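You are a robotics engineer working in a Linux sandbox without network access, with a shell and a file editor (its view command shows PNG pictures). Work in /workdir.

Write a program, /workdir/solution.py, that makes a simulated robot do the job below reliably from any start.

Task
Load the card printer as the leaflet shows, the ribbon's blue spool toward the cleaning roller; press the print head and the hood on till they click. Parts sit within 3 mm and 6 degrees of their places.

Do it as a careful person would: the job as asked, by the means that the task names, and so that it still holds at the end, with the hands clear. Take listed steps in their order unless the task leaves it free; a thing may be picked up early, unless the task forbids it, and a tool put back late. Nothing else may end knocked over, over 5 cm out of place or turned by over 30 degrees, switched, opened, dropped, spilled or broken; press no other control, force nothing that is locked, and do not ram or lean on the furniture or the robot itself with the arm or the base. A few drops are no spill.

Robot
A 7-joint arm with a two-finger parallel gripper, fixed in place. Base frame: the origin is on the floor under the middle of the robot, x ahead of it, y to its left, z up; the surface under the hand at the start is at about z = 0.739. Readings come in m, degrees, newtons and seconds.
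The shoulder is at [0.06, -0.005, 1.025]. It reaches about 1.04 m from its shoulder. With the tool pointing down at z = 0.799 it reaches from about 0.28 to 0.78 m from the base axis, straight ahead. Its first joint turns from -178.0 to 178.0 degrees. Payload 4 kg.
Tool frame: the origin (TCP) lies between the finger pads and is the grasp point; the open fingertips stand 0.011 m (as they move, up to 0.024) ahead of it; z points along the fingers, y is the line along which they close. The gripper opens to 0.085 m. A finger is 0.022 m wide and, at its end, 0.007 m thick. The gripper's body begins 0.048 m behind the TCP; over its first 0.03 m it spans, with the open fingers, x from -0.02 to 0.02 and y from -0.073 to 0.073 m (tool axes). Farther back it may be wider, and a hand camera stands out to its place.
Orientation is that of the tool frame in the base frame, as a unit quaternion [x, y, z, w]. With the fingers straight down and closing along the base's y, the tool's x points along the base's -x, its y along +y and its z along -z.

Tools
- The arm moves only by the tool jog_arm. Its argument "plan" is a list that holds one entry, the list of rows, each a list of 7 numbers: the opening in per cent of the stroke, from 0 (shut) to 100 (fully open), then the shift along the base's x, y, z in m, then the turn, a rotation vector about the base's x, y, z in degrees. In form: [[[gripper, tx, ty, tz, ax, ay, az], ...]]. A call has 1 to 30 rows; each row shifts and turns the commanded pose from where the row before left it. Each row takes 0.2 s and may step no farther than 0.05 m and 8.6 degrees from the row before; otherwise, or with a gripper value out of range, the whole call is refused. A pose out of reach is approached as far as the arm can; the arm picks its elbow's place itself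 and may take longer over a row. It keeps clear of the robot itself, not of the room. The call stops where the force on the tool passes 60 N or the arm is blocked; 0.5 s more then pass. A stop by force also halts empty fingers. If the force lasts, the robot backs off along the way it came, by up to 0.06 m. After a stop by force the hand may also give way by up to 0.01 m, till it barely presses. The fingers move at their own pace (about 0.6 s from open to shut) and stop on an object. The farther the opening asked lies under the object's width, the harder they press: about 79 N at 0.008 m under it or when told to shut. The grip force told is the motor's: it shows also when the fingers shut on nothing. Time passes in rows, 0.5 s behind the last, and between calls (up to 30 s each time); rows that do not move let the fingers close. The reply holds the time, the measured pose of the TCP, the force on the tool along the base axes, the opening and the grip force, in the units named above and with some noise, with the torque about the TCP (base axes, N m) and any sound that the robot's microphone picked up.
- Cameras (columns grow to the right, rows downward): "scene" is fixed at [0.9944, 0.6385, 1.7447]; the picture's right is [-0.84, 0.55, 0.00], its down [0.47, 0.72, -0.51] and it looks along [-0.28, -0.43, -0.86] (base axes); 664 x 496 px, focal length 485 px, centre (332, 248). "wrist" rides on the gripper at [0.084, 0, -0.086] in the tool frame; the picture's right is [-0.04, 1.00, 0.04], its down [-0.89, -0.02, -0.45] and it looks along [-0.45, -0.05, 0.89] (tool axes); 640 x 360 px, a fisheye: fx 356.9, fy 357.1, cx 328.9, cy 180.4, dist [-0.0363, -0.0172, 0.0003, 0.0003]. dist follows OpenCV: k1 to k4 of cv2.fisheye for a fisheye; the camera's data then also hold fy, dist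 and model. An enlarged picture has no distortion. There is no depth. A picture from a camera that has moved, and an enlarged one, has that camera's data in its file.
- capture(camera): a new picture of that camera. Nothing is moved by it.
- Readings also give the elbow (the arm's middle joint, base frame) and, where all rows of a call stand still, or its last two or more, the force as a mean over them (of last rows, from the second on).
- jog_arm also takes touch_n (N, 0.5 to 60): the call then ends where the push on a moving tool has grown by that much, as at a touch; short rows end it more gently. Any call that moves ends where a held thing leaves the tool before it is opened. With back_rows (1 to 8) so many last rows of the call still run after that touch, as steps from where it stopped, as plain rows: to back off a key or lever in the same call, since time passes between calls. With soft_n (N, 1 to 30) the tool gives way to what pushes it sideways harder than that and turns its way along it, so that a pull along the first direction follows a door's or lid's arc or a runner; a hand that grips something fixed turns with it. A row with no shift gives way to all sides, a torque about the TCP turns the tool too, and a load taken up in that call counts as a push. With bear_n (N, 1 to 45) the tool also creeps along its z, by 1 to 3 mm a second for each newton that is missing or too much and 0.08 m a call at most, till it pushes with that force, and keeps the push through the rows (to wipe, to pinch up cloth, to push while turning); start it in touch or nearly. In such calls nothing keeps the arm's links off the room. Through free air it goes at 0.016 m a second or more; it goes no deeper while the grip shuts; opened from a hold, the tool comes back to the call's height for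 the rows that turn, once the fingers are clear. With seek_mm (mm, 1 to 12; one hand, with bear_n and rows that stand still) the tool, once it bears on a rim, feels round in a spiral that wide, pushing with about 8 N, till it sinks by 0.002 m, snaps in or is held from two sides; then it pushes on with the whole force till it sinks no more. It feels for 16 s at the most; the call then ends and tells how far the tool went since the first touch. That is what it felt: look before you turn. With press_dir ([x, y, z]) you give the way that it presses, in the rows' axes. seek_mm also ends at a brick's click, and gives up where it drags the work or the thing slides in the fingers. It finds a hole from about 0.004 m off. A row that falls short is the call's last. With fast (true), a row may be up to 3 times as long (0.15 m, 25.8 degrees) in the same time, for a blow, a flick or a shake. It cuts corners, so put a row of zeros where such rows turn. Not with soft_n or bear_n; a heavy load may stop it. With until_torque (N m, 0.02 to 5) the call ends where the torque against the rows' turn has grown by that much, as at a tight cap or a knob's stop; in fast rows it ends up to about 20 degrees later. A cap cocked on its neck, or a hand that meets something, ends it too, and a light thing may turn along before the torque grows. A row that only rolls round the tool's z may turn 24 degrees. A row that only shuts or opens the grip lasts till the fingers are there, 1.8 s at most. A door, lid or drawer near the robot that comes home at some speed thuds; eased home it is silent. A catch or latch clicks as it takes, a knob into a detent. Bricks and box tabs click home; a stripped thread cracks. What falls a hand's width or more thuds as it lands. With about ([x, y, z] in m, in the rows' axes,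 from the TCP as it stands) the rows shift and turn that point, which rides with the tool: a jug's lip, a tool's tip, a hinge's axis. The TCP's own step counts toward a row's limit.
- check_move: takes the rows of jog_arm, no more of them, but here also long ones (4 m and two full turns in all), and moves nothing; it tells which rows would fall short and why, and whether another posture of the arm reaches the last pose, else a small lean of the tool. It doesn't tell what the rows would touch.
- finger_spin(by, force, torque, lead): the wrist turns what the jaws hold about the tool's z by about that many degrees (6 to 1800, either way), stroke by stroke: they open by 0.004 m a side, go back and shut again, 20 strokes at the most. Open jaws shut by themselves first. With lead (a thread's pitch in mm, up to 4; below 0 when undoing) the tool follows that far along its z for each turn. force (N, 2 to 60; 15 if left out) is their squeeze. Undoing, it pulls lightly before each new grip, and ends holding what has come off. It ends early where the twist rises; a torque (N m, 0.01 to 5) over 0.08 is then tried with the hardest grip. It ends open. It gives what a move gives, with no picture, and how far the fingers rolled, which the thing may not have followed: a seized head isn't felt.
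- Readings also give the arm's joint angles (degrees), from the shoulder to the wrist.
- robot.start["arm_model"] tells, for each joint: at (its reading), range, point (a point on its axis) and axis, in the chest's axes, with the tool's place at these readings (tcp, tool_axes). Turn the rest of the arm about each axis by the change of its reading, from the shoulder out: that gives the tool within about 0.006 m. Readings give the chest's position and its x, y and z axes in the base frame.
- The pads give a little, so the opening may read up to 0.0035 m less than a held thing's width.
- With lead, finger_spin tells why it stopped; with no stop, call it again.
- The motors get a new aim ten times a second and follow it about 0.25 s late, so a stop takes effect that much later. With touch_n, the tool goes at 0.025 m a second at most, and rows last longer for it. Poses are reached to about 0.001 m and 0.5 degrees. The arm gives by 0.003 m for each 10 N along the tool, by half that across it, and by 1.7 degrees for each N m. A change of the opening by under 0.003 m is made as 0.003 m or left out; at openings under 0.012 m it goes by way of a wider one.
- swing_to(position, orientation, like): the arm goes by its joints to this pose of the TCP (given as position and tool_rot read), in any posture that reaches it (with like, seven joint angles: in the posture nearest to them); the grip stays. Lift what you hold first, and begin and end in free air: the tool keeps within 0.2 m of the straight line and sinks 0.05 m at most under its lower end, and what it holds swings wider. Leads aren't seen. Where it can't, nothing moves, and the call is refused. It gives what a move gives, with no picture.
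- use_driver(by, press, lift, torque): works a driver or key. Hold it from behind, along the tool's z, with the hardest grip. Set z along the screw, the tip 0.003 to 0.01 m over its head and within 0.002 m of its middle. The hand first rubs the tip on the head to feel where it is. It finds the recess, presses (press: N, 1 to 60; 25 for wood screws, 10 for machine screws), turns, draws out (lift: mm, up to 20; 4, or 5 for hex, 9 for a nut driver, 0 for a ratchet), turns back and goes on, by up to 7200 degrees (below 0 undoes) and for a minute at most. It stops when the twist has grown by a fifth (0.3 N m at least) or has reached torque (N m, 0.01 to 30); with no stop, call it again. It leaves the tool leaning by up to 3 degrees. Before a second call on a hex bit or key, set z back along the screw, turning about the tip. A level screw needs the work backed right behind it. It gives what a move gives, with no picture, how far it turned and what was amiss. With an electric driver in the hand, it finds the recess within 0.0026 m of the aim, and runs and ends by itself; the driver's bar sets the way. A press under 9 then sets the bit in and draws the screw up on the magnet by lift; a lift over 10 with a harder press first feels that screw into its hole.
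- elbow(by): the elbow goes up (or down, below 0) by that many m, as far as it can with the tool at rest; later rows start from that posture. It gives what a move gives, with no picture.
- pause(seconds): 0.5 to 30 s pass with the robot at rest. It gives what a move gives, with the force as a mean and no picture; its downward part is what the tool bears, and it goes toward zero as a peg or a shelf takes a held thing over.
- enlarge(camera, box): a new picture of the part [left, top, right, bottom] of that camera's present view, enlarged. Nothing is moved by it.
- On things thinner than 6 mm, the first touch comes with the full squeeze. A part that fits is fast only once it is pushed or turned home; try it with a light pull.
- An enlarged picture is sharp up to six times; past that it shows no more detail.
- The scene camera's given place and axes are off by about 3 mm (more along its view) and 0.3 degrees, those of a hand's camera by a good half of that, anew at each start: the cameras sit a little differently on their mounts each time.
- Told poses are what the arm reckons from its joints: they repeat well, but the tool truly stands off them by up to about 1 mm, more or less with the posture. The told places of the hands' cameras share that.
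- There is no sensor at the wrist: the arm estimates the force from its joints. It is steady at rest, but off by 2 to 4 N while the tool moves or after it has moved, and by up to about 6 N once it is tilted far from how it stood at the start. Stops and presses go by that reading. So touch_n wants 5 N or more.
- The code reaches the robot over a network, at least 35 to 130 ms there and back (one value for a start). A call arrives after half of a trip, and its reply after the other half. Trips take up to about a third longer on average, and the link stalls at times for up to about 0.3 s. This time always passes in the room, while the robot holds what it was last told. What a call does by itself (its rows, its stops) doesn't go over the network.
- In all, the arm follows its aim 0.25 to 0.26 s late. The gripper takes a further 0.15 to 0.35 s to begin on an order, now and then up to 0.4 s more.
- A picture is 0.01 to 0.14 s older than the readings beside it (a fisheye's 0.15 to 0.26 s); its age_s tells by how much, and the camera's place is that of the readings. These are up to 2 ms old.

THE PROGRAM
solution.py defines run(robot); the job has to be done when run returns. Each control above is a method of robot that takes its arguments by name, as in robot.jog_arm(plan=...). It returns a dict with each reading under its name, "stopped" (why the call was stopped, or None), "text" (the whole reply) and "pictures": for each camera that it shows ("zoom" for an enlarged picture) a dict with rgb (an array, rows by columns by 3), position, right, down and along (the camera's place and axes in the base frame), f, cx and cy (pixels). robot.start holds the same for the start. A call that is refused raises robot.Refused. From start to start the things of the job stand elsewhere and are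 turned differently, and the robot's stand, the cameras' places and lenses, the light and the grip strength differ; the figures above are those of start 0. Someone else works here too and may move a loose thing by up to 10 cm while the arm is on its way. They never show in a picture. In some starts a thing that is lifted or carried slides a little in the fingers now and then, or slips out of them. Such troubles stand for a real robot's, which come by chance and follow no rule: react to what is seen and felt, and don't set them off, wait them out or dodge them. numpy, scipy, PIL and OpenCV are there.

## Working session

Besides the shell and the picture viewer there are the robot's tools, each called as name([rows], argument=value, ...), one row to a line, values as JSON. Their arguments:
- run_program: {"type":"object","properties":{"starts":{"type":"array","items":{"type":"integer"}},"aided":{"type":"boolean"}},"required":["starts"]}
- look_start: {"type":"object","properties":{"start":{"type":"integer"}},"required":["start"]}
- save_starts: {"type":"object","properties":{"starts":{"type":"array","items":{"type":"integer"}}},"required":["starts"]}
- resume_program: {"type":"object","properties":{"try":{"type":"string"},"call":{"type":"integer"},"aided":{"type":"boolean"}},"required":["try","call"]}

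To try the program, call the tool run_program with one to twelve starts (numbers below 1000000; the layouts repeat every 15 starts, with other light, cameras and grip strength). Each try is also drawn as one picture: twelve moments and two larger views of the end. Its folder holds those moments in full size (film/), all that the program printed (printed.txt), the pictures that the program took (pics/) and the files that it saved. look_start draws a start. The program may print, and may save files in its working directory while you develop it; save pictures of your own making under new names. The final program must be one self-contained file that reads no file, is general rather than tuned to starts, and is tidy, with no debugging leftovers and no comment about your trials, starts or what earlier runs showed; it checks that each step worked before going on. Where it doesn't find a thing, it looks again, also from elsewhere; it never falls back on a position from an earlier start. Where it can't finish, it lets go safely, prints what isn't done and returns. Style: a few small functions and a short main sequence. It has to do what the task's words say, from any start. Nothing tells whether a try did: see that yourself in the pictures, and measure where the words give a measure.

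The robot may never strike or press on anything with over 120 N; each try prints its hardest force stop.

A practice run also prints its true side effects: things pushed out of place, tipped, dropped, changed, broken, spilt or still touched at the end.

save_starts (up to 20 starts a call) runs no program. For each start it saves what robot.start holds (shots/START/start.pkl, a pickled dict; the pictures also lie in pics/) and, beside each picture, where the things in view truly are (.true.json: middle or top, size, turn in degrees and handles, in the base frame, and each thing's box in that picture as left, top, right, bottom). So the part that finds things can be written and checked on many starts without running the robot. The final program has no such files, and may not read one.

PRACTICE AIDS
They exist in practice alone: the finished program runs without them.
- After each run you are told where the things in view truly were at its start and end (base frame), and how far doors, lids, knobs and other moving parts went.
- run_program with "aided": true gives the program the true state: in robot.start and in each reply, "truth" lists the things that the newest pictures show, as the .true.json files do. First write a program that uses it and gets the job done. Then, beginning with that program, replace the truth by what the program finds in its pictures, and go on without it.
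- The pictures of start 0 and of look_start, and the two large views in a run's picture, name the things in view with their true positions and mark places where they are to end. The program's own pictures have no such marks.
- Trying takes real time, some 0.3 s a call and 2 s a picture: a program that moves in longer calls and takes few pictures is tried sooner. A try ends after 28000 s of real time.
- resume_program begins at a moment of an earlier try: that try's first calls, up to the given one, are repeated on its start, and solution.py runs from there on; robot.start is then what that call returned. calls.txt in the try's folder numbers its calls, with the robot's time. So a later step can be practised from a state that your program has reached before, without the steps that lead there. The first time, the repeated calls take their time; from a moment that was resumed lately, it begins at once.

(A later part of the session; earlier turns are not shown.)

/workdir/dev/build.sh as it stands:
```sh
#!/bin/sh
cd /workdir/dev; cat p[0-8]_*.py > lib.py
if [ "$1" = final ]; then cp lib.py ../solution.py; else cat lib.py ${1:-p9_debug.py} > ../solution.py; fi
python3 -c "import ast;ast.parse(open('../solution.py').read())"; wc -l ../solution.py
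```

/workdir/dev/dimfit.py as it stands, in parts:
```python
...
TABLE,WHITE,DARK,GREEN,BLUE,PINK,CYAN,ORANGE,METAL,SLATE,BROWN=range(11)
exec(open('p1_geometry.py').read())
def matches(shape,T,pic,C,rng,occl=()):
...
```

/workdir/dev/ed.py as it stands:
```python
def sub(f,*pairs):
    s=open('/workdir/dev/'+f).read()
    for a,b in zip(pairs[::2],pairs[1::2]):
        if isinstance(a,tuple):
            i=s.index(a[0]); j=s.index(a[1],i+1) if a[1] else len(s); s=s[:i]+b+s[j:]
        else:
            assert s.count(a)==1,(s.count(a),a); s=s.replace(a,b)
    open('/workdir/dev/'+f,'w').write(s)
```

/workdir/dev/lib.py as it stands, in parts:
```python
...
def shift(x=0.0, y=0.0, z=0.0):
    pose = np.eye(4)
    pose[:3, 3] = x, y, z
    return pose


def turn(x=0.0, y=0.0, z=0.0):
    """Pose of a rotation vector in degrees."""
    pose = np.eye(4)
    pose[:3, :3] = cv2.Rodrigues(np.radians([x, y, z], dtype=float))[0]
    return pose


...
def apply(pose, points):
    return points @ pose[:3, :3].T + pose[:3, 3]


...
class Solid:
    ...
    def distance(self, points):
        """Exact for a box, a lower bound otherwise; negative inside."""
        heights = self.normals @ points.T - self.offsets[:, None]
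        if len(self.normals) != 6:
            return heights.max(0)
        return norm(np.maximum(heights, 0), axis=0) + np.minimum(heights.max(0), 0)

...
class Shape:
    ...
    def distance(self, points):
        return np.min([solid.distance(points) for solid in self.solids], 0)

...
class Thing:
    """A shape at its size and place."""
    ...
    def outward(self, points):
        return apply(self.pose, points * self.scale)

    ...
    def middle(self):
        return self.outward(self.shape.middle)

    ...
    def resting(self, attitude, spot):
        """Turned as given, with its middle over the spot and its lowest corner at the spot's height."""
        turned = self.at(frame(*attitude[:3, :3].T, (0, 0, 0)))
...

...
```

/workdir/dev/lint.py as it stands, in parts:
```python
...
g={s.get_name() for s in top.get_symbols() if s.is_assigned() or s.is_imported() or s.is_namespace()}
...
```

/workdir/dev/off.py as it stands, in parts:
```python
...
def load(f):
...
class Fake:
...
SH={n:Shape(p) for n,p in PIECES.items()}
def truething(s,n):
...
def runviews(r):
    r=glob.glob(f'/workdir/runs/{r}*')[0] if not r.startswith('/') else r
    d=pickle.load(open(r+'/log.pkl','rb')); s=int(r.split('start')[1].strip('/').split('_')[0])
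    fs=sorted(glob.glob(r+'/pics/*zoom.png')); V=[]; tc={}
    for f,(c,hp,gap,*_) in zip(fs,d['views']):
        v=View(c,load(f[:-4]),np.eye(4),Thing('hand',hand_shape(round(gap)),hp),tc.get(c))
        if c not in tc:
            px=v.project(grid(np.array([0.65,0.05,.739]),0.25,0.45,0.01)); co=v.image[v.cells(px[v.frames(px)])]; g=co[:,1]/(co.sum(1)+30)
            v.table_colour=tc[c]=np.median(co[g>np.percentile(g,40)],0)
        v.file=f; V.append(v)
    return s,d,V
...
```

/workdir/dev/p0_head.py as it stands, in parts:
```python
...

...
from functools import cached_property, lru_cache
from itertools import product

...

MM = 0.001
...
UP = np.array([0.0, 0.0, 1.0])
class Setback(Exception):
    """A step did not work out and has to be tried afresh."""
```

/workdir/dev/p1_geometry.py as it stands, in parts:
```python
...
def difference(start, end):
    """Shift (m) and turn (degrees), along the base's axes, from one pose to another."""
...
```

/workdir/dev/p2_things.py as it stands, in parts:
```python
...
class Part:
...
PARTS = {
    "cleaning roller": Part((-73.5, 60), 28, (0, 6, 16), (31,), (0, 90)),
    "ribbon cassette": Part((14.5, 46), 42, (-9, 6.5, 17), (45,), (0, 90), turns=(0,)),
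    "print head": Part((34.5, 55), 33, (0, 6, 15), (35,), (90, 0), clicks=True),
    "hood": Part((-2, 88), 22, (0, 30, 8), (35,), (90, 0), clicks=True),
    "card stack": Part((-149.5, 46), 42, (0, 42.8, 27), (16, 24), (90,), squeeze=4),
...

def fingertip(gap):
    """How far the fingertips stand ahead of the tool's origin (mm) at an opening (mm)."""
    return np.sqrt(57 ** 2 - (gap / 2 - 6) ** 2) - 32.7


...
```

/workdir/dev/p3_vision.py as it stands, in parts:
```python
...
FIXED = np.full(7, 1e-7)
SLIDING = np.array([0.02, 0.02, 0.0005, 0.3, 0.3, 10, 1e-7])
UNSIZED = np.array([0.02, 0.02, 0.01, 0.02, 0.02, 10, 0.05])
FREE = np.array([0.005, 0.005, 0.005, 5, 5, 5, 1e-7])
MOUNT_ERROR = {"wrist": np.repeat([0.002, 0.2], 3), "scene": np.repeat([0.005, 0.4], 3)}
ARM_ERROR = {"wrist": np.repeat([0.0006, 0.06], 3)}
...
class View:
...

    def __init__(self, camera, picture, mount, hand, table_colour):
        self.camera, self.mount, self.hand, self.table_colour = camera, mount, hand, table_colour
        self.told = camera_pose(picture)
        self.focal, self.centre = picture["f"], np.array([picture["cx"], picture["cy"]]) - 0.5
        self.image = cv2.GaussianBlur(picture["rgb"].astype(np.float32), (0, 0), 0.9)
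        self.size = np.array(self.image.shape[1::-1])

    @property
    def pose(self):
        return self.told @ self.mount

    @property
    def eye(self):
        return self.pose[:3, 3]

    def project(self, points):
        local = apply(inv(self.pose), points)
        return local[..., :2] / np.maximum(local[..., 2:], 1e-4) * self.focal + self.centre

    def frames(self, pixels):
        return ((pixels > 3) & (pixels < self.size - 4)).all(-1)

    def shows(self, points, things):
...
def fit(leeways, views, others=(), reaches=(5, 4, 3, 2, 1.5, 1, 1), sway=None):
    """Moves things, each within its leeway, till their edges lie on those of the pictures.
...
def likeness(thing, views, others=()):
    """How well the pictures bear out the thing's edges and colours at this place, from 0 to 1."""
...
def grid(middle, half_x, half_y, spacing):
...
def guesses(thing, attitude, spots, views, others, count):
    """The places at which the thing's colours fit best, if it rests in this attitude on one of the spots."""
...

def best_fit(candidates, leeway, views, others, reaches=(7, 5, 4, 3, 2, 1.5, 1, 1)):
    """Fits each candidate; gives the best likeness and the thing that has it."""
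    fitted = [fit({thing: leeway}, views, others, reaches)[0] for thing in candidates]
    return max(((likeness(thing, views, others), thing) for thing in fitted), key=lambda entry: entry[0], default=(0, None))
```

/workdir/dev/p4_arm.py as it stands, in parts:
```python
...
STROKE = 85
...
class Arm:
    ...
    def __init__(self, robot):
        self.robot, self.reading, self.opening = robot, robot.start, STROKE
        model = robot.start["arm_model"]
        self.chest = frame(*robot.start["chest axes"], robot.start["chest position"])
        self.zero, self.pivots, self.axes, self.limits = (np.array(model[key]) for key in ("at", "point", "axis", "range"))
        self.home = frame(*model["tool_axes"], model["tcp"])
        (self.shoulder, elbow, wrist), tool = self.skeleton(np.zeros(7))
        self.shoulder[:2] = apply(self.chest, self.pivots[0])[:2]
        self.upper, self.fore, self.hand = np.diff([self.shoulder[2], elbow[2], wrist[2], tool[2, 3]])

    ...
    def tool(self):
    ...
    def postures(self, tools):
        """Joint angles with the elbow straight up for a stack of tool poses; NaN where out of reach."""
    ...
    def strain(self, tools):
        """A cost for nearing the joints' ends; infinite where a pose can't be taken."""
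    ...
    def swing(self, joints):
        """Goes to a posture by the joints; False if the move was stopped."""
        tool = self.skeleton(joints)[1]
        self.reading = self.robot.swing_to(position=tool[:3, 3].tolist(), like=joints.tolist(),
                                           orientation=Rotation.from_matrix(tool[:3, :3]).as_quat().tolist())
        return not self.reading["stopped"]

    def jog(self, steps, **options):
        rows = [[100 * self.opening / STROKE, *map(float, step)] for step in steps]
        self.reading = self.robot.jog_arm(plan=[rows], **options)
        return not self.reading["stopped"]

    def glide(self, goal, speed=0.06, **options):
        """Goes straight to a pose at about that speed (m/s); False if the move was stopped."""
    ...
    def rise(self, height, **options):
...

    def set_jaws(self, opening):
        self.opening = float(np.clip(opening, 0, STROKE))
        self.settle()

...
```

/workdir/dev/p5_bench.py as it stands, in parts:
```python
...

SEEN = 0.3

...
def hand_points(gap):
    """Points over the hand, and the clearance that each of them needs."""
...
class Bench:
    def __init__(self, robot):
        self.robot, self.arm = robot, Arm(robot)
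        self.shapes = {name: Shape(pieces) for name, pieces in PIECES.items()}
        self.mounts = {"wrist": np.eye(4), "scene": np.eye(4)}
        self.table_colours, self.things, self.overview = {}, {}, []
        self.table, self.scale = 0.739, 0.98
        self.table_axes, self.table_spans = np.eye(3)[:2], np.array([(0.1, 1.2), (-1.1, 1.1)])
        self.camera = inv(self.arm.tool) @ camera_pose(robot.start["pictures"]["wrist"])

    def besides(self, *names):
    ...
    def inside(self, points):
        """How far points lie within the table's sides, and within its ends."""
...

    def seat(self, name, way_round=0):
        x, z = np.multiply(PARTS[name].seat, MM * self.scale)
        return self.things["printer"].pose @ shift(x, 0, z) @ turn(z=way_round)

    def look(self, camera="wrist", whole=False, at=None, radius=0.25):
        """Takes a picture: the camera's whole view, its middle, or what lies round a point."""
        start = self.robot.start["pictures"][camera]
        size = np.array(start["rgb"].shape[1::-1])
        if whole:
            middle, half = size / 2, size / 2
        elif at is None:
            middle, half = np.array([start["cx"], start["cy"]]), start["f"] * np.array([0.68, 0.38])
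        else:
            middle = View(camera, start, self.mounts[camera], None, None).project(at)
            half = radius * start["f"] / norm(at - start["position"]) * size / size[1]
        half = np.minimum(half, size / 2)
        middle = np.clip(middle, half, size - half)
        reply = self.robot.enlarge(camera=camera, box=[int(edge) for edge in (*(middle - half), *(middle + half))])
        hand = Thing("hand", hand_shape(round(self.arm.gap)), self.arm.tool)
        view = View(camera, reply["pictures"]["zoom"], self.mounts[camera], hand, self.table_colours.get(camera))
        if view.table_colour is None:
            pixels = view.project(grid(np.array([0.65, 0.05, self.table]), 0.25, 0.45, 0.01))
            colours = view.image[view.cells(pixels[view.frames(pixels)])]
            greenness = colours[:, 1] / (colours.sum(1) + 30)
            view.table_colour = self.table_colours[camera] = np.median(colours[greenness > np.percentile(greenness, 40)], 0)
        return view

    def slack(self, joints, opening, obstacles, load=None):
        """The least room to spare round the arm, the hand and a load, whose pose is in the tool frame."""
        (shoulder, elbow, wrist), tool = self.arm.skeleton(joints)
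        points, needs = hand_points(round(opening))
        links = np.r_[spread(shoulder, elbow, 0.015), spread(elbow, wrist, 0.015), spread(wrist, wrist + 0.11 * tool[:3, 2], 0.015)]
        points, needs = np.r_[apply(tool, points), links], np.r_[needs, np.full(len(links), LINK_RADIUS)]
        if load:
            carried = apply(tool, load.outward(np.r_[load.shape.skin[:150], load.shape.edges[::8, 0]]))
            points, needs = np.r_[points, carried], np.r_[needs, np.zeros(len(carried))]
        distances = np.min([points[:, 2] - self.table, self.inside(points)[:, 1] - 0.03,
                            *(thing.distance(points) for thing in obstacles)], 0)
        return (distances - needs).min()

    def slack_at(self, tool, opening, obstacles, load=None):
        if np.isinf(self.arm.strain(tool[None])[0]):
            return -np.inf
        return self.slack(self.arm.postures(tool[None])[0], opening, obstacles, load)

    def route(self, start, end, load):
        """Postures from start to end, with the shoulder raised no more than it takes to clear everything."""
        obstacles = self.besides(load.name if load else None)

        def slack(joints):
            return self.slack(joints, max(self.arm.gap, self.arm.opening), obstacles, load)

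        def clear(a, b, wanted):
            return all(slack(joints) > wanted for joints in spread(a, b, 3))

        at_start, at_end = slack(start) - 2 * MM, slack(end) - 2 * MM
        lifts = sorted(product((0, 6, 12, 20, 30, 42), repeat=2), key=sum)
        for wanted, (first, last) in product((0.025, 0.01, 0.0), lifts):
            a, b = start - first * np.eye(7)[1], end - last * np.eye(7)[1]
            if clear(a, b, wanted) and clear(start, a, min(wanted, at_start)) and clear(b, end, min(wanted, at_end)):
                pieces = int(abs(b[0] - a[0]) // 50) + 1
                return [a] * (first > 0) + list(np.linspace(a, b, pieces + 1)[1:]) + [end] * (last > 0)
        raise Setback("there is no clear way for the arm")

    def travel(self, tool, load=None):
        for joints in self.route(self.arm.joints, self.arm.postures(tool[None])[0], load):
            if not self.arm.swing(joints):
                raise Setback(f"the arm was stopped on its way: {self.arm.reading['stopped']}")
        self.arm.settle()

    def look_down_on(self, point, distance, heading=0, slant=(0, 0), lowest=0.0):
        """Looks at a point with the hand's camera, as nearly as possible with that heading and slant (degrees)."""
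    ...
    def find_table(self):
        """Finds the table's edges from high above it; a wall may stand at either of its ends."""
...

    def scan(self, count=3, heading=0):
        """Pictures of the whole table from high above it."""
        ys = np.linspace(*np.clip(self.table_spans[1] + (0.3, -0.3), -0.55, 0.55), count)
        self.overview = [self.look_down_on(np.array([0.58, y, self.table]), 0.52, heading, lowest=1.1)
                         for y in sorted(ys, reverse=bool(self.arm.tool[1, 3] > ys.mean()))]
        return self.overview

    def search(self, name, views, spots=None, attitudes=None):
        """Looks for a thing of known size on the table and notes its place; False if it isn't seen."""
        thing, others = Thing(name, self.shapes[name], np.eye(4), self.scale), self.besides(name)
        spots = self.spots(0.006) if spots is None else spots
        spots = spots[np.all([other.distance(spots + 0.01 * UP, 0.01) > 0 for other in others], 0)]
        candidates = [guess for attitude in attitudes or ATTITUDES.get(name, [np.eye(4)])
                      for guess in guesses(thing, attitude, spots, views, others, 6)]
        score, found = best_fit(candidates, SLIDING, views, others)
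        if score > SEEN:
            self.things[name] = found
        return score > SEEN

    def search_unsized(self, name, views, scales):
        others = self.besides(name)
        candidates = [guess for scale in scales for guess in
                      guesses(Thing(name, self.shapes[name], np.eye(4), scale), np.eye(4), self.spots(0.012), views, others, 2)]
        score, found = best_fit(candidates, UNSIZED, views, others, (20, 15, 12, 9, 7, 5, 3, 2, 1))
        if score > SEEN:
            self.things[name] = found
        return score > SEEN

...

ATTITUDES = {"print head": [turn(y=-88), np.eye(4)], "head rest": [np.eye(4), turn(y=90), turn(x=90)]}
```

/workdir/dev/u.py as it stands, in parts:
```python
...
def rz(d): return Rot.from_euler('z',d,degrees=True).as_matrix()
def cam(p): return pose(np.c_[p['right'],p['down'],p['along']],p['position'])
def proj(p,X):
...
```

```bash
cd /workdir/dev && python3 - <<'E'
from ed import sub
sub('p3_vision.py',('def best_fit(',None),'''def best_fit(candidates, leeway, views, others, reaches=(7, 5, 4, 3, 2, 1.5, 1, 1)):
    """Fits each candidate; gives the best likeness and the thing that has it."""
    fitted = [fit({thing: leeway}, views, others, reaches)[0] for thing in candidates]
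    return max(((likeness(thing, views, others), thing) for thing in fitted), key=lambda entry: entry[0], default=(0, None))


def track(thing, leeway, views, others):
    """Like best_fit, starting from all round the thing for as long as that helps."""
    hops = np.diag([6 * MM] * 3 + [7] * 3 + [0])[leeway > np.repeat([2 * MM, 2, 1], (3, 3, 1))]
    score = 0
    while True:
        better, found = best_fit([thing, *map(thing.stepped, np.r_[hops, -hops])], leeway, views, others, (4, 3, 2, 1.5, 1, 1))
        if better < score + 0.02:
            return score, thing
        score, thing = better, found


''')
sub('p5_bench.py','SEEN = 0.3','SEEN = 0.42',
('    def search(self','ATTITUDES = '),'''    def search(self, name, views, spots, attitudes):
        """Looks for a thing of known size that rests on one of the spots, and notes its place; False if it isn't seen."""
        thing, others = Thing(name, self.shapes[name], np.eye(4), self.scale), self.besides(name)
        spots = spots[np.all([other.distance(spots + 0.01 * UP, 0.01) > 0 for other in others], 0)]
        candidates = [guess for attitude in attitudes for guess in guesses(thing, attitude, spots, views, others, 6)]
        return bool(candidates) and self.confirm(best_fit(candidates, SLIDING, views, others)[1], SLIDING, views)

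    def confirm(self, thing, leeway, views):
        """Looks for a thing close to where it is expected, and notes its place; False if it isn't seen."""
        score, thing = track(thing, leeway, views, self.besides(thing.name))
        if score > SEEN:
            self.things[thing.name] = thing
        return score > SEEN

    def search_unsized(self, name, views, scales):
        others = self.besides(name)
        candidates = [guess for scale in scales for guess in
                      guesses(Thing(name, self.shapes[name], np.eye(4), scale), np.eye(4), self.spots(0.012), views, others, 3)]
        score, found = best_fit(candidates, UNSIZED, views, others, (20, 15, 12, 9, 7, 5, 3, 2, 1))
        if score < SEEN:
            raise Setback(f"the {name} is not to be seen")
        self.things[name] = found
        return found

    def calibrate(self, views, leeway, cameras):
        """Measures the printer, and with it the parts' size, the table's height and the cameras' true places."""
        printer, = fit({self.things["printer"]: leeway}, views, self.besides("printer"), (10, 7, 5, 3, 2, 1.5, 1, 1, 1),
                       {camera: MOUNT_ERROR[camera] for camera in cameras})
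        self.things["printer"], self.scale, self.table = printer, printer.scale, printer.pose[2, 3]
        self.mounts.update({view.camera: view.mount for view in views})
        for view in self.overview:
            view.mount = self.mounts[view.camera]

    def survey(self, heading):
        """Finds the table and everything on it."""
        self.find_table()
        printer = self.search_unsized("printer", self.scan(heading), [0.98])
        from_afar = self.look("scene", at=printer.middle, radius=0.22)
        self.calibrate([from_afar], FIXED, ["scene"])
        self.search_unsized("leaflet", self.overview, [1.03, 1.12])
        deck = printer.outward(np.array([-0.03, 0, 0.088]))
        views = [self.look_down_on(deck, 0.27, side, slant) for side, slant in
                 ((-140, (0, 0)), (-70, (20, -15)), (0, (0, 15)), (0, (0, -25)), (70, (-20, -15)), (140, (0, 0)))]
        self.calibrate([*views, from_afar], UNSIZED, ["wrist", "scene"])
        for name in sorted(ATTITUDES, key=lambda name: -self.shapes[name].size.prod()):
            self.search(name, self.overview, self.spots(0.006), ATTITUDES[name])


''',('ATTITUDES = {',None),'',
('    def scan(self','    def search(self'),'''    def scan(self, heading):
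        """Pictures of the whole table from high above it."""
        ys = np.linspace(*np.clip(self.table_spans[1] + (0.3, -0.3), -0.55, 0.55), 3)
        self.overview = [self.look_down_on(np.array([0.58, y, self.table]), 0.52, heading, lowest=1.1)
                         for y in sorted(ys, reverse=bool(self.arm.tool[1, 3] > ys.mean()))]
        self.overview.append(self.look("scene", whole=True))
        return self.overview

''',
'''        middle, half = np.array([start["cx"], start["cy"]]), start["f"] * np.array([0.68, 0.38])''','''        middle, half = np.array([start["cx"], start["cy"]]), start["f"] * np.array([0.72, 0.4])''')
sub('p2_things.py','''

def fingertip(gap):''','''
# The ways in which the loose things may lie about.
UPRIGHT, ON_SIDE, ON_END = np.eye(4), turn(y=-90), turn(x=90)
ATTITUDES = {name: [UPRIGHT] for name in PARTS} | {
    "cleaning roller": [UPRIGHT, ON_SIDE], "print head": [turn(y=-88), UPRIGHT], "head rest": [UPRIGHT, ON_SIDE, ON_END]}


def fingertip(gap):''','"hood": Part((-2, 88), 22,','"hood": Part((-2, 88), 7,')
sub('p4_arm.py','''        self.reading = self.robot.jog_arm(plan=[rows], **options)
''','''        self.reading = self.robot.jog_arm(plan=[rows], **options)
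        self.clicks += "click" in self.reading["text"]
''','self.robot, self.reading, self.opening = robot, robot.start, STROKE','self.robot, self.reading, self.opening, self.clicks = robot, robot.start, STROKE, 0',
'''    @property
    def gap(self):''','''    @property
    def push(self):
        """The force with which the tool bears down."""
        return self.reading["wrist_force"][2]

    @property
    def gap(self):''')
E
cat > p6_plan.py <<'E'
# ---------------------------------------------------------------- choosing grips

STAND_OFF = shift(z=-0.06)
HOVER = 0.035
WIDE, NARROW = 22, 8    # how much wider than a handle the jaws open to take it and to leave it, in mm


@dataclass(frozen=True, eq=False)
class Grip:
    tool: np.ndarray    # the tool's pose in the part's frame
    width: float
    cost: float


@lru_cache(maxsize=None)
def grips(name, shape, scale):
    """The ways to hold a part; they cost less the more of the pads bears on it, and the nearer to its middle."""
    part, found = PARTS[name], []
    x, *halves = np.multiply(part.handle, scale)
    for closing, floor, side, tilt, share in product(part.closings, part.floors, (-90, 90), range(-100, 101, 5), np.linspace(-1, 1, 11)):
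        half, along = halves[::-1] if closing == 90 else halves
        tip = (shift(x * MM) @ turn(z=closing + side) @ shift(share * along * MM, 0, (floor * scale + 11 * abs(np.sin(np.radians(tilt)))) * MM)
               @ turn(y=tilt) @ turn(x=180))
        pad = apply(tip, PAD + (0, (half - 1) * MM, 0)) / scale
        bearing = shape.distance(pad) < 0
        if bearing.sum() >= 12:
            lever = norm(apply(tip, PAD[bearing].mean(0))[:2] / MM - (x, 0))
            cost = 1000 / bearing.sum() + lever + 8 * (closing != part.closings[0]) + floor - part.floors[0]
            found.append(Grip(tip @ shift(z=-fingertip(2 * half) * MM), 2 * half, cost))
    return found


def stations(tool, lift):
    """The tool's poses at a part, drawn back from it, and with the part lifted."""
    return tool, tool @ STAND_OFF, shift(z=lift) @ tool


def choose_grip(bench, part, goals):
    """The best grip by which a part can be taken where it lies and set down at one of the goals, with that goal."""
    options, others = grips(part.name, part.shape, part.scale), bench.besides(part.name)

    def efforts(pose):
        tools = pose @ np.array([grip.tool for grip in options])
        tilts = np.degrees(np.arccos(-tools[:, 2, 2].clip(-1, 1)))
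        strains = np.mean([bench.arm.strain(station) for station in stations(tools, bench.lift(part.at(pose)))], 0)
        return np.where(tilts < 82, strains + (tilts / 10) ** 2, np.inf)

    @lru_cache(maxsize=None)
    def clear(grip, thing, gape):
        at, drawn_back, lifted = stations(thing.pose @ grip.tool, bench.lift(thing))
        return (all(bench.slack_at(at, grip.width + more, [*others, thing]) > 0 for more in (4, gape))
                and bench.slack_at(drawn_back, grip.width + gape, others) > 0 and bench.slack_at(lifted, grip.width, others) > 0)

    costs = np.array([efforts(goal) for goal in goals]) + efforts(part.pose) + [grip.cost for grip in options]
    for goal, grip in np.c_[np.unravel_index(costs.argsort(None)[:np.isfinite(costs).sum()], costs.shape)]:
        if clear(options[grip], part, WIDE) and clear(options[grip], part.at(goals[goal]), NARROW):
            return options[grip], goals[goal]
    return None


def free_places(bench, part):
    """Places on the bare table where a part could be set down as it lies now, the handiest first."""
    spots = bench.spots(0.02)
    rims = spots[:, None] + (part.radius + 0.015) * np.array([turn(z=angle)[:3, 0] * share for angle in range(0, 360, 20) for share in (0.5, 1)])
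    room = np.min([bench.inside(spots).min(1), *(other.distance(spots + 0.02 * UP, 0.2) for other in bench.besides(part.name))], 0)
    vacant = (bare(rims, bench.overview) > 0.3) | (norm(rims - part.middle, axis=-1) < part.radius + 0.01)
    costs = abs(norm((spots - bench.arm.shoulder)[:, :2], axis=1) - 0.55) + norm(spots - part.middle, axis=1) / 4 - room
    costs[(room < part.radius + 0.015) | (vacant.mean(1) < 0.9)] = np.inf
    while np.isfinite(costs.min()):
        spot = spots[costs.argmin()]
        costs[norm(spots - spot, axis=1) < 0.08] = np.inf
        yield [part.resting(turn(z=yaw) @ part.pose, spot).pose for yaw in range(0, 360, 30)]


def plan(bench, part):
    """A grip and a goal for a part: its seat or, where no one grip gets it there, a place to take it up anew."""
    seats = bench.seats(part.name)
    choice = choose_grip(bench, part, seats)
    for places in islice(free_places(bench, part), 0 if choice else 6):
        places = [place for place in places if choose_grip(bench, part.at(place), seats)]
        if choice := places and choose_grip(bench, part, places):
            break
    if not choice:
        raise Setback("it can't be reached")
    return choice


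E
cat > p7_job.py <<'E'
# ---------------------------------------------------------------- the steps

def offset(thing, pose):
    """How far the thing's farthest corner is from where it would be in that pose."""
    return norm(thing.outward(thing.shape.corners) - thing.at(pose).outward(thing.shape.corners), axis=1).max()


def seated(bench, name):
    return name in bench.things and min(offset(bench.things[name], seat) for seat in bench.seats(name)) < 2.7 * MM


def locate(bench, name, heading):
    """Finds a part where it was last seen or else anywhere on the table, and checks on its neighbours."""
    if name in bench.things:
        part = bench.things[name]
        views = [bench.look_down_on(part.middle, 0.3, heading), bench.look("scene", at=part.middle)]
        if bench.follow(part, views):
            for other in bench.besides(name, "printer", "leaflet"):
                if not seated_or_fixed(bench, other.name) and views[0].shows(other.middle[None], [])[0]:
                    bench.follow(other, views)
            return bench.things[name]
        del bench.things[name]
    if not bench.search(name, bench.scan(heading), bench.spots(0.006), ATTITUDES[name]):
        raise Setback("it is not to be seen")
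    return bench.things[name]


def seated_or_fixed(bench, name):
    return name in PARTS and seated(bench, name)


def pick(bench, part, grip):
    """Takes a part up, looking twice on the way whether it still lies there."""
    arm = bench.arm
    arm.set_jaws(grip.width + WIDE)
    bench.travel(part.pose @ grip.tool @ STAND_OFF)
    for tolerance in (12 * MM, 5 * MM):
        if not bench.confirm(part, bench.leeway(part), [bench.look()]) or offset(bench.things[part.name], part.pose) > tolerance:
            raise Setback("it no longer lies where it was seen")
        part = bench.things[part.name]
        if not arm.glide(part.pose @ grip.tool, touch_n=8):
            raise Setback("the fingers met something on the way to it")
    arm.set_jaws(grip.width - PARTS[part.name].squeeze)
    if not -4.5 < arm.gap - grip.width < 3 or arm.reading["gripper_force"] < 5:
        raise Setback("the jaws did not close on its handle")
    bench.load, bench.taken_from = part.at(inv(arm.tool) @ part.pose), part.pose
    del bench.things[part.name]
    if not arm.rise(bench.lift(part)):
        raise Setback("it could not be lifted")


def sight_load(bench, goal):
    """Measures how the load sits in the fingers; gives the tool's pose that brings it to the goal."""
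    arm, printer = bench.arm, bench.things["printer"]
    part = bench.load.at(arm.tool @ bench.load.pose)
    views = [bench.look(), bench.look("scene", at=part.middle, radius=0.12)]
    score, part = track(part, FREE, views, bench.besides())
    if score < SEEN:
        raise Setback("it does not sit in the fingers as it should")
    before = views[0].pose
    part, _ = fit({part: FREE, printer: FIXED}, views, bench.besides("printer"), (2.5, 2, 1.5, 1, 1, 1), ARM_ERROR)
    error = views[0].pose @ inv(before)
    bench.load = part.at(inv(error @ arm.tool) @ part.pose)
    return inv(error) @ goal @ inv(bench.load.pose)


def press(arm, free_push):
    """Pushes down ever harder till something clicks."""
    clicks = arm.clicks
    for _ in range(14):
        if arm.clicks > clicks or arm.push - free_push > 48 or not arm.rise(-2 * MM):
            break
    return arm.clicks > clicks


def put(bench, goal):
    """Carries the load to its goal, lines it up by sight, lowers it till it rests and lets go."""
    arm, name = bench.arm, bench.load.name
    depth = bench.lift(bench.load.at(goal)) - HOVER
    bench.travel(shift(z=depth + HOVER) @ goal @ inv(bench.load.pose))
    target = sight_load(bench, goal)
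    arm.glide(shift(z=depth + HOVER / 2) @ target)
    for _ in range(3):
        if not arm.glide(shift(z=depth + 5 * MM) @ target, touch_n=12):
            raise Setback("it met something above its place")
        target, free_push, clicks = sight_load(bench, goal), arm.push, arm.clicks
        arm.glide(shift(z=depth + 4 * MM) @ target)
        arm.glide(shift(z=-3 * MM) @ target, speed=0.015, touch_n=14)
        if arm.tool[2, 3] - target[2, 3] < max(2 * MM, depth - 3 * MM):
            break
    else:
        raise Setback("it does not go down into its place")
    if depth and PARTS[name].clicks and (arm.clicks > clicks or press(arm, free_push)):
        bench.latched.add(name)
    let_go(bench)
    bench.confirm(bench.things[name], FREE, [bench.look(), bench.look("scene", at=goal[:3, 3], radius=0.12)])


def let_go(bench):
    """Takes the pressure off, opens the jaws a little and draws the hand back."""
    arm = bench.arm
    if bench.load:
        bench.things[bench.load.name], bench.load = bench.load.at(arm.tool @ bench.load.pose), None
    arm.ease()
    arm.set_jaws(arm.gap + NARROW + 2)
    arm.glide(arm.tool @ STAND_OFF)


def install(bench, name):
    for heading in (0, 0, 60, -60, 120, -120):
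        try:
            part = locate(bench, name, heading)
            grip, goal = plan(bench, part)
            pick(bench, part, grip)
            put(bench, goal)
            if seated(bench, name):
                return True
        except (Setback, bench.robot.Refused) as setback:
            print(f"{name}: {setback}")
            return False
    return False


E
python3 - <<'E'
from ed import sub
sub('p0_head.py','from itertools import product','from itertools import islice, product')
sub('p2_things.py','''

def fingertip(gap):''','''
# Points over a finger's pad, from the middle of its tip.
PAD = MM * np.array(list(product(range(-10, 11, 2), [0], range(-35, 0, 2))))


def fingertip(gap):''')
sub('p5_bench.py',('    def seat(self','    def look(self'),'''    def seats(self, name):
        x, z = np.multiply(PARTS[name].seat, MM * self.scale)
        return [self.things["printer"].pose @ shift(x, 0, z) @ turn(z=way_round) for way_round in PARTS[name].turns]

    def lift(self, part):
        """How far a part has to rise from where it is before it can be carried."""
        above_seat = part.pose[:3, 3] - self.seats(part.name)[0][:3, 3]
        return HOVER + max(0, PARTS[part.name].depth * MM - above_seat[2]) * (norm(above_seat[:2]) < 0.02)

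    def leeway(self, thing):
        """A thing on the table can only have slid; elsewhere it may be tipped too."""
        return SLIDING if thing.outward(thing.shape.corners)[:, 2].min() < self.table + 4 * MM else FREE

''',
'self.table_colours, self.things, self.overview = {}, {}, []','self.table_colours, self.things, self.overview, self.latched = {}, {}, [], set()\n        self.load = self.taken_from = None',
('    def route(self','        def clear(a, b'),'''    def route(self, start, end):
        """Postures from start to end, with the shoulder raised no more than it takes to clear everything."""
        def slack(joints):
            return self.slack(joints, max(self.arm.gap, self.arm.opening), self.besides(), self.load)

''','def travel(self, tool, load=None):','def travel(self, tool):','self.arm.postures(tool[None])[0], load):','self.arm.postures(tool[None])[0]):',
'''    def slack_at(self, tool, opening, obstacles, load=None):''','''    def slack_at(self, tool, opening, obstacles):''','[0], opening, obstacles, load)','[0], opening, obstacles)',
'hand_points(round(opening))','hand_points(round(min(opening, STROKE)))',
'''    def search_unsized(''','''    def follow(self, thing, views):
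        """Looks for a thing where it was, and then round about; False if it isn't seen."""
        spots = grid(np.array([*thing.middle[:2], self.table]), 0.14, 0.14, 0.005)
        return self.confirm(thing, self.leeway(thing), views) or self.search(thing.name, views, spots, ATTITUDES[thing.name])

    def search_unsized(''')
sub('p4_arm.py','''    def set_jaws(self''','''    def ease(self):
        """Takes back the part of the last push by which the arm has only given way."""
        self.jog([np.r_[self.tool[:3, 3] - self.aim, 0, 0, 0] / 3] * 3)

    def set_jaws(self''',
'''        self.clicks += "click" in self.reading["text"]
''','''        self.clicks += "click" in self.reading["text"]
        self.aim = self.tool[:3, 3] if self.reading["stopped"] else self.aim + np.sum(steps, 0)[:3]
''','''as_quat().tolist())
''','''as_quat().tolist())
        self.aim = (self.tool if self.reading["stopped"] else tool)[:3, 3]
''','''        model = robot.start["arm_model"]
''','''        self.aim, model = self.tool[:3, 3], robot.start["arm_model"]
''')
E
./build.sh; python3 lint.py
cat > feas.py <<'E'
from off import *
def fakebench(l):
    st=pickle.load(open(f'../shots/{l}/start.pkl','rb')); b=Bench(Fake(st)); b.shapes=SH
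    for n in SH:
        t=truething(l,n)
        if t: b.things[n]=t
    p=b.things['printer']; b.scale=p.scale; b.table=p.pose[2,3]
    for n,t in b.things.items():
        if n in PARTS: b.things[n]=t.resting(t.pose,(*t.middle[:2],b.table))
    return b
def bare(p,v): return np.ones(p.shape[:-1])
if __name__=='__main__':
  for l in map(int,sys.argv[1:]):
    b=fakebench(l); out=[]; t0=time.time()
    for n in PARTS:
        o=n[-6:]
        for k in range(2):
            p=b.things[n]
            try: g,goal=plan(b,p)
            except Setback as e: o+=' FAIL'+('' if choose_grip(b,p,[p.pose]) else 'pick'); break
            tl=lambda T: f"{np.degrees(np.arccos(min(1,-(T@g.tool)[2,2]))):.0f}/{b.arm.postures((T@g.tool)[None])[0,3]:.0f}"
            o+=f" w{g.width:.0f} c{g.cost:.0f} {tl(p.pose)}>{tl(goal)}"; b.things[n]=p.at(goal)
            if seated(b,n): break
        b.things[n]=p.at(b.seats(n)[0]); out.append(o)
    print(l,f'{time.time()-t0:.0f}s',' | '.join(out),flush=True)
E
export OMP_NUM_THREADS=1 OPENBLAS_NUM_THREADS=1; (timeout 550 python3 feas.py 0 1 2 3 4 5 6 7 > /tmp/f1 2>&1 &  timeout 550 python3 feas.py 8 9 12 13 14 11 10 > /tmp/f2 2>&1; wait); cat /tmp/f1 /tmp/f2
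```

```text
1073 ../solution.py
unused globals: ['install', 'json']
unused methods: []
0 6s roller w33 c24 0/53>0/53 | ssette w35 c26 40/39>40/54 | t head w31 c21 18/125>70/36 | hood w61 c21 40/76>40/107 |  stack w55 c13 20/123>20/28 | weight w22 c39 35/35>35/54 | atcher w61 c10 5/42>5/56
Traceback (most recent call last):
  File "/workdir/dev/feas.py", line 19, in <module>
    try: g,goal=plan(b,p)
                ~~~~^^^^^
  File "<string>", line 922, in plan
  File "<string>", line 909, in free_places
  File "<string>", line 519, in bare
ValueError: zero-size array to reduction operation maximum which has no identity
Traceback (most recent call last):
  File "/workdir/dev/feas.py", line 19, in <module>
    try: g,goal=plan(b,p)
                ~~~~^^^^^
  File "<string>", line 922, in plan
  File "<string>", line 909, in free_places
  File "<string>", line 519, in bare
ValueError: zero-size array to reduction operation maximum which has no identity
```

```bash
cd /workdir/dev && sed -i 's/^def bare(p,v): return np.ones(p.shape\[:-1\])/import off; off.bare=lambda p,v: np.ones(p.shape[:-1])/' feas.py && sed -i "s/    return b$/    b.table_spans=np.array([(.22,1.02),(-1.1,1.1)])\n    return b/" feas.py
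export OMP_NUM_THREADS=1 OPENBLAS_NUM_THREADS=1; (timeout 550 python3 feas.py  1 2 3 4 5 6 7 > /tmp/f1 2>&1 &  timeout 550 python3 feas.py 8 9 12 13 14 11 10 > /tmp/f2 2>&1; wait); cat /tmp/f1 /tmp/f2
cat > p9_debug.py <<'E'
import time, pickle, json, traceback
np.set_printoptions(precision=2, suppress=True, linewidth=170)
class Spy:
    def __init__(s, robot): s._r, s.start, s.Refused, s.calls = robot, robot.start, robot.Refused, []
    def __getattr__(s, name):
        def call(**k):
            import sys
            f, st = sys._getframe(1), []
            while f and len(st) < 5: st.append(f.f_code.co_name); f = f.f_back
            try: r = getattr(s._r, name)(**k)
            except s.Refused as e: s.calls.append((name, k, dict(text='REFUSED ' + str(e)), st)); raise
            s.calls.append((name, k, {a: b for a, b in r.items() if a != 'pictures'}, st)); return r
        return call
_D = dict(views=[], fits=[], notes=[])
_look, _track, _init, _plan, _sight = Bench.look, track, Bench.__init__, plan, sight_load
def _i(b, robot): _D['b'] = b; _init(b, robot)
def _l(b, *a, **k):
    v = _look(b, *a, **k); v.index = len(_D['views']); _D['views'].append((v.camera, v.hand.pose, b.arm.gap, len(b.robot.calls))); return v
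def track(thing, leeway, views, others):
    r = _track(thing, leeway, views, others)
    _D['fits'].append((len(_D['b'].robot.calls), thing.name, thing.pose, r[1].pose, r[0], [v.index for v in views], {t.name: (t.pose, t.scale) for t in others})); return r
def plan(b, part):
    g, goal = _plan(b, part); tl = lambda T: np.degrees(np.arccos(min(1, -(T @ g.tool)[2, 2])))
    _D['notes'].append((len(b.robot.calls), f"PLAN {part.name} w{g.width:.0f} c{g.cost:.0f} tilt {tl(part.pose):.0f}>{tl(goal):.0f} goal {goal[:3, 3].round(3)}")); return g, goal
def sight_load(b, goal):
    old = b.load.pose; r = _sight(b, goal); d = difference(old, b.load.pose); e = difference(b.arm.tool, r)
    _D['notes'].append((len(b.robot.calls), f"SIGHT in hand {d[0] * 1e3} {d[1]} move {e[0] * 1e3} {e[1]}")); return r
Bench.look, Bench.__init__ = _l, _i
_run = run
def run(robot):
    spy = Spy(robot)
    try: _run(spy)
    except Exception: traceback.print_exc()
    b = _D.pop('b')
    pickle.dump(dict(_D, calls=spy.calls, things={n: (t.pose, t.scale) for n, t in b.things.items()}, mounts=b.mounts, spans=b.table_spans, axes=b.table_axes), open('log.pkl', 'wb'))
E
cat > p8_run.py <<'E'
def run(robot):
    bench = Bench(robot)
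    bench.survey(0)
    for name in PARTS:
        if not install(bench, name):
            return
E
cat > tr.py <<'E'
"""trace of a run: tr.py run [from [to]]"""
from u import *
import glob,re
exec(open('p0_head.py').read()); exec(open('p1_geometry.py').read())
np.set_printoptions(precision=1)
r=glob.glob(f'/workdir/runs/{sys.argv[1]}*')[0]; d=pickle.load(open(r+'/log.pkl','rb'))
a=int(sys.argv[2]) if len(sys.argv)>2 else 0; z=int(sys.argv[3]) if len(sys.argv)>3 else 9999
brief=len(sys.argv)<=2
f=lambda v:'['+' '.join(f'{x:.1f}' for x in v)+']'
for i,(n,k,rep,st) in enumerate(d['calls'],1):
    if not a<=i<=z: continue
    snd=re.findall(r'.*(?:sound|click|thud|REFUSED).*',rep['text'])
    if n!='enlarge' and (not brief or rep.get('stopped') or snd):
        who='<'.join(x for x in st[:3] if x not in('jog',))
        mv=f(np.sum(k['plan'][0],0)[1:4]*1e3)+f" g{k['plan'][0][0][0]*.85:.0f}" if n=='jog_arm' else ''
        print(i,who,mv,*((f(np.array(rep['position'])*1e3),'F'+f(rep['wrist_force']),f"gap{rep['finger_gap']*1e3:.1f}/{rep['gripper_force']:.0f}") if 'position' in rep else ()),(rep.get('stopped') or '')[:60],*snd)
    for c,nm,p0,p1,sc,vs,_ in d['fits']:
        if c==i and (not brief or sc<.5): e=difference(p0,p1); print('   fit',nm,vs,f'{sc:.2f}',f(e[0]*1e3),f(e[1]))
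    for c,t in d['notes']:
        if c==i and (not brief or 'SIGHT' not in t): print('  ',c,re.sub(' +',' ',t))
E
./build.sh; python3 lint.py
```

```text
1 74s roller w30 c30 15/47>15/48 | ssette FAILpick | t head w28 c30 63/68>25/50 | hood w15 c12 15/103>15/47 |  stack w50 c13 30/109>30/69 w50 c9 0/79>0/50 | weight w21 c33 0/96>0/50 | atcher FAILpick
2 16s roller w33 c29 40/95>40/74 | ssette w35 c25 25/35>25/72 | t head FAILpick | hood w16 c8 0/105>0/63 |  stack w55 c8 0/114>0/52 | weight w23 c36 30/43>30/63 | atcher w62 c8 0/45>0/73
3 3s roller w32 c27 10/38>10/62 | ssette w34 c25 15/41>15/68 | t head w30 c28 48/91>40/78 | hood w16 c8 0/110>0/71 |  stack w55 c12 15/116>15/46 | weight w22 c24 5/47>5/65 | atcher w61 c10 5/46>5/80
4 32s roller w12 c12 10/74>10/88 w32 c29 15/98>15/79 | ssette w34 c22 0/54>0/76 | t head w30 c55 33/102>33/64 w30 c29 48/51>40/52 | hood w16 c8 0/105>0/74 |  stack w53 c12 15/106>15/77 | weight w22 c36 15/44>15/66 | atcher w59 c18 45/82>45/95 w59 c8 0/82>0/67
5 9s roller w31 c29 10/47>10/64 | ssette w32 c26 10/92>10/45 | t head w29 c19 2/116>2/84 w29 c30 63/113>25/81 | hood w57 c23 35/82>35/90 |  stack w52 c10 5/77>5/82 | weight w21 c30 0/103>0/84 | atcher w57 c71 25/73>25/51
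6 37s roller w33 c22 0/68>0/85 | ssette FAILpick | t head w31 c17 2/103>2/85 w31 c26 63/47>25/47 | hood w16 c8 0/67>0/75 |  stack w55 c13 20/41>20/85 | weight w23 c33 10/46>10/93 | atcher w62 c10 5/49>5/48
7 5s roller w32 c26 5/87>5/70 | ssette w34 c26 50/66>50/82 | t head w30 c17 2/95>2/84 w30 c26 28/103>60/77 | hood w16 c8 0/83>0/76 |  stack w54 c10 5/109>5/62 | weight w22 c24 5/50>5/70 | atcher w60 c14 25/84>25/80
8 24s roller w30 c27 0/60>0/82 | ssette w32 c29 35/66>35/50 | t head FAILpick | hood w15 c9 0/53>0/75 |  stack w50 c9 0/103>0/88 | weight w20 c37 10/47>10/75 | atcher w56 c20 10/105>10/46
9 47s roller w31 c27 0/47>0/69 | ssette w12 c11 60/23>60/96 w32 c27 25/111>25/72 | t head FAILpick | hood w15 c10 5/40>5/65 |  stack w52 c9 0/92>0/72 | weight w21 c29 5/62>5/62 | atcher w57 c22 30/103>30/80 w57 c9 0/84>0/53
12 3s roller w30 c27 0/112>0/78 | ssette w32 c29 35/38>35/78 | t head w28 c37 43/87>45/53 | hood w15 c9 0/48>0/74 |  stack w50 c32 35/91>35/68 | weight w21 c25 0/96>0/77 | atcher w56 c9 0/58>0/70
13 33s roller w30 c30 25/86>25/62 | ssette w32 c22 0/78>0/70 | t head FAILpick | hood w56 c22 10/110>10/82 |  stack w51 c13 15/43>15/90 | weight w21 c30 10/44>10/95 | atcher w56 c14 25/115>25/98 w56 c9 0/84>0/48
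14 13s roller w12 c33 55/126>55/91 | ssette w34 c24 10/30>10/47 | t head FAILpick | hood w16 c8 0/88>0/56 |  stack w55 c12 30/32>30/64 | weight w22 c29 20/90>20/45 | atcher w61 c14 25/76>25/98
11 259s roller w30 c29 10/30>10/64 | ssette FAILpick | t head FAILpick | hood w15 c11 35/98>35/72 |  stack FAILpick | weight w21 c38 25/43>25/78 | atcher FAIL
10 165s roller w33 c22 0/103>0/56 | ssette FAILpick | t head w31 c17 2/121>2/86 w31 c26 58/113>30/70 | hood w61 c20 10/62>10/48 |  stack w55 c13 20/96>20/89 | weight w22 c37 40/42>40/86 | atcher FAIL
1094 ../solution.py
unused globals: ['json', 'time']
unused methods: []
```

run_program(starts=[3,12])

```text
start 3: the program ran to its end; ended at 133 s after 50 calls; force stops 0; side effects: cp roller is still touched; picture: runs/011_start3/film.png
truly, at the start (base frame, m): cleaning roller middle [0.698, -0.286, 0.77], turned 78.0 degrees; ribbon cassette middle [0.762, 0.323, 0.778], turned 7.0 degrees; blank card stack middle [0.473, 0.026, 0.764], turned 113.0 degrees; card weight middle [0.626, -0.387, 0.759], turned 178.0 degrees; card catcher middle [0.639, 0.369, 0.763], turned 95.0 degrees; print head middle [0.52, -0.29, 0.754], turned 38.0 degrees; printer hood middle [0.384, 0.267, 0.774], turned -58.0 degrees; card printer leaflet middle [0.301, -0.127, 0.885], turned 88.0 degrees; card printer middle [0.634, -0.032, 0.792], turned 100.0 degrees
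truly, at the end (base frame, m): cleaning roller middle [0.715, -0.293, 0.879], turned 78.0 degrees; ribbon cassette middle [0.762, 0.323, 0.778], turned 7.0 degrees; blank card stack middle [0.473, 0.026, 0.764], turned 113.0 degrees; card weight middle [0.626, -0.387, 0.759], turned 178.0 degrees; card catcher middle [0.639, 0.369, 0.763], turned 95.0 degrees; print head middle [0.52, -0.29, 0.754], turned 38.0 degrees; printer hood middle [0.384, 0.267, 0.774], turned -58.0 degrees; card printer middle [0.634, -0.032, 0.792], turned 100.0 degrees; print head rest middle [0.498, -0.367, 0.754], turned 86.0 degrees; card printer leaflet middle [0.301, -0.127, 0.885], turned 88.0 degrees
cleaning roller: it found no way there; nothing moved

start 12: the program ran to its end; ended at 160 s after 63 calls; force stops 0; side effects: cp roller is still touched; picture: runs/011_start12/film.png
truly, at the start (base frame, m): cleaning roller middle [0.464, 0.076, 0.772], turned -83.0 degrees; ribbon cassette middle [0.791, -0.339, 0.78], turned -74.0 degrees; blank card stack middle [0.636, -0.388, 0.767], turned -18.0 degrees; card weight middle [0.457, 0.293, 0.762], turned 5.0 degrees; card catcher middle [0.68, 0.162, 0.766], turned 34.0 degrees; print head middle [0.734, 0.366, 0.758], turned 13.0 degrees; printer hood middle [0.476, -0.522, 0.776], turned 180.0 degrees
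truly, at the end (base frame, m): cleaning roller middle [0.616, -0.057, 0.891], turned -95.0 degrees; ribbon cassette middle [0.791, -0.339, 0.78], turned -74.0 degrees; blank card stack middle [0.636, -0.388, 0.767], turned -18.0 degrees; card weight middle [0.457, 0.293, 0.762], turned 5.0 degrees; card catcher middle [0.68, 0.162, 0.766], turned 34.0 degrees; print head middle [0.734, 0.366, 0.758], turned 13.0 degrees; printer hood middle [0.476, -0.522, 0.776], turned 180.0 degrees; card printer middle [0.61, -0.126, 0.793], turned -95.0 degrees; card printer leaflet middle [0.913, 0.017, 0.879], turned -89.0 degrees; print head rest middle [0.692, 0.263, 0.772], turned -89.0 degrees
cleaning roller: it does not sit in the fingers as it should
```

```bash
cd /workdir/dev; python3 tr.py 011_start3 34 80
```

```text
   fit hood [2, 3, 4, 5] 0.72 [-0.1 -0.1 -0.2] [-0.1 0.1 0.0]
   fit ribbon cassette [2, 3, 4, 5] 0.64 [0.0 -0.0 -0.2] [-0.0 -0.1 0.0]
   fit card catcher [2, 3, 4, 5] 0.66 [-0.5 0.2 0.0] [0.0 -0.0 2.2]
   fit card stack [2, 3, 4, 5] 0.83 [0.3 0.8 0.0] [-0.0 0.0 0.6]
   fit card weight [2, 3, 4, 5] 0.75 [-0.1 -0.0 0.0] [-0.0 0.0 1.0]
   fit print head [2, 3, 4, 5] 0.74 [0.0 -0.1 -0.1] [0.0 -0.0 -0.1]
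   fit cleaning roller [2, 3, 4, 5] 0.60 [0.0 -0.0 -0.2] [-0.0 0.0 0.1]
   fit head rest [2, 3, 4, 5] 0.82 [0.0 0.1 -0.1] [-0.0 0.0 -0.0]
35 swing<travel<look_down_on  [667.4 -273.6 958.7] F[-0.3 -1.8 0.8] gap85.0/0 
36 settle<travel [0.0 0.0 0.0] g85 [667.3 -273.5 958.7] F[-0.1 -1.8 0.8] gap85.0/0 
   fit cleaning roller [13, 14] 0.75 [-0.5 0.5 -0.2] [-0.0 0.0 -0.4]
   fit card weight [13, 14] 0.82 [-0.0 -0.3 -0.4] [-0.1 0.0 -1.1]
   fit print head [13, 14] 0.74 [0.2 0.2 -0.2] [-0.0 0.0 0.0]
   38 PLAN cleaning roller w32 c27 tilt 10>10 goal [ 0.65 -0.1 0.81]
39 settle<set_jaws [0.0 0.0 0.0] g54 [667.3 -273.5 958.7] F[-0.1 -1.7 0.9] gap53.8/0 
40 swing<travel<pick  [714.7 -279.9 932.5] F[-0.8 0.1 0.3] gap53.8/0 
41 swing<travel<pick  [701.1 -276.1 858.7] F[0.1 -0.8 1.1] gap53.8/0 
42 settle<travel [0.0 0.0 0.0] g54 [701.5 -275.7 858.9] F[0.3 -1.2 1.4] gap53.8/0 
   fit cleaning roller [15] 0.59 [-0.5 0.1 -0.0] [-0.0 0.0 -1.2]
44 glide<pick [-3.2 -11.2 -59.1] g54 [697.9 -286.6 799.1] F[-0.7 0.0 0.8] gap53.8/0 
   fit cleaning roller [16] 0.70 [0.2 0.5 -0.0] [-0.0 0.0 1.4]
46 glide<pick [0.7 0.2 0.6] g54 [699.1 -287.1 800.0] F[0.0 -0.5 0.7] gap53.8/0 
47 settle<set_jaws [0.0 0.0 0.0] g23 [699.1 -287.1 800.0] F[-0.3 -0.5 0.5] gap32.4/51 
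48 glide<rise [0.0 0.0 35.0] g23 [698.8 -287.1 834.9] F[-0.7 -0.9 -1.2] gap32.4/51 
49 swing<travel<put  [712.6 -293.2 908.8] F[0.4 0.1 -1.5] gap32.4/51 
50 swing<travel<put   REFUSED it found no way there; nothing moved
```

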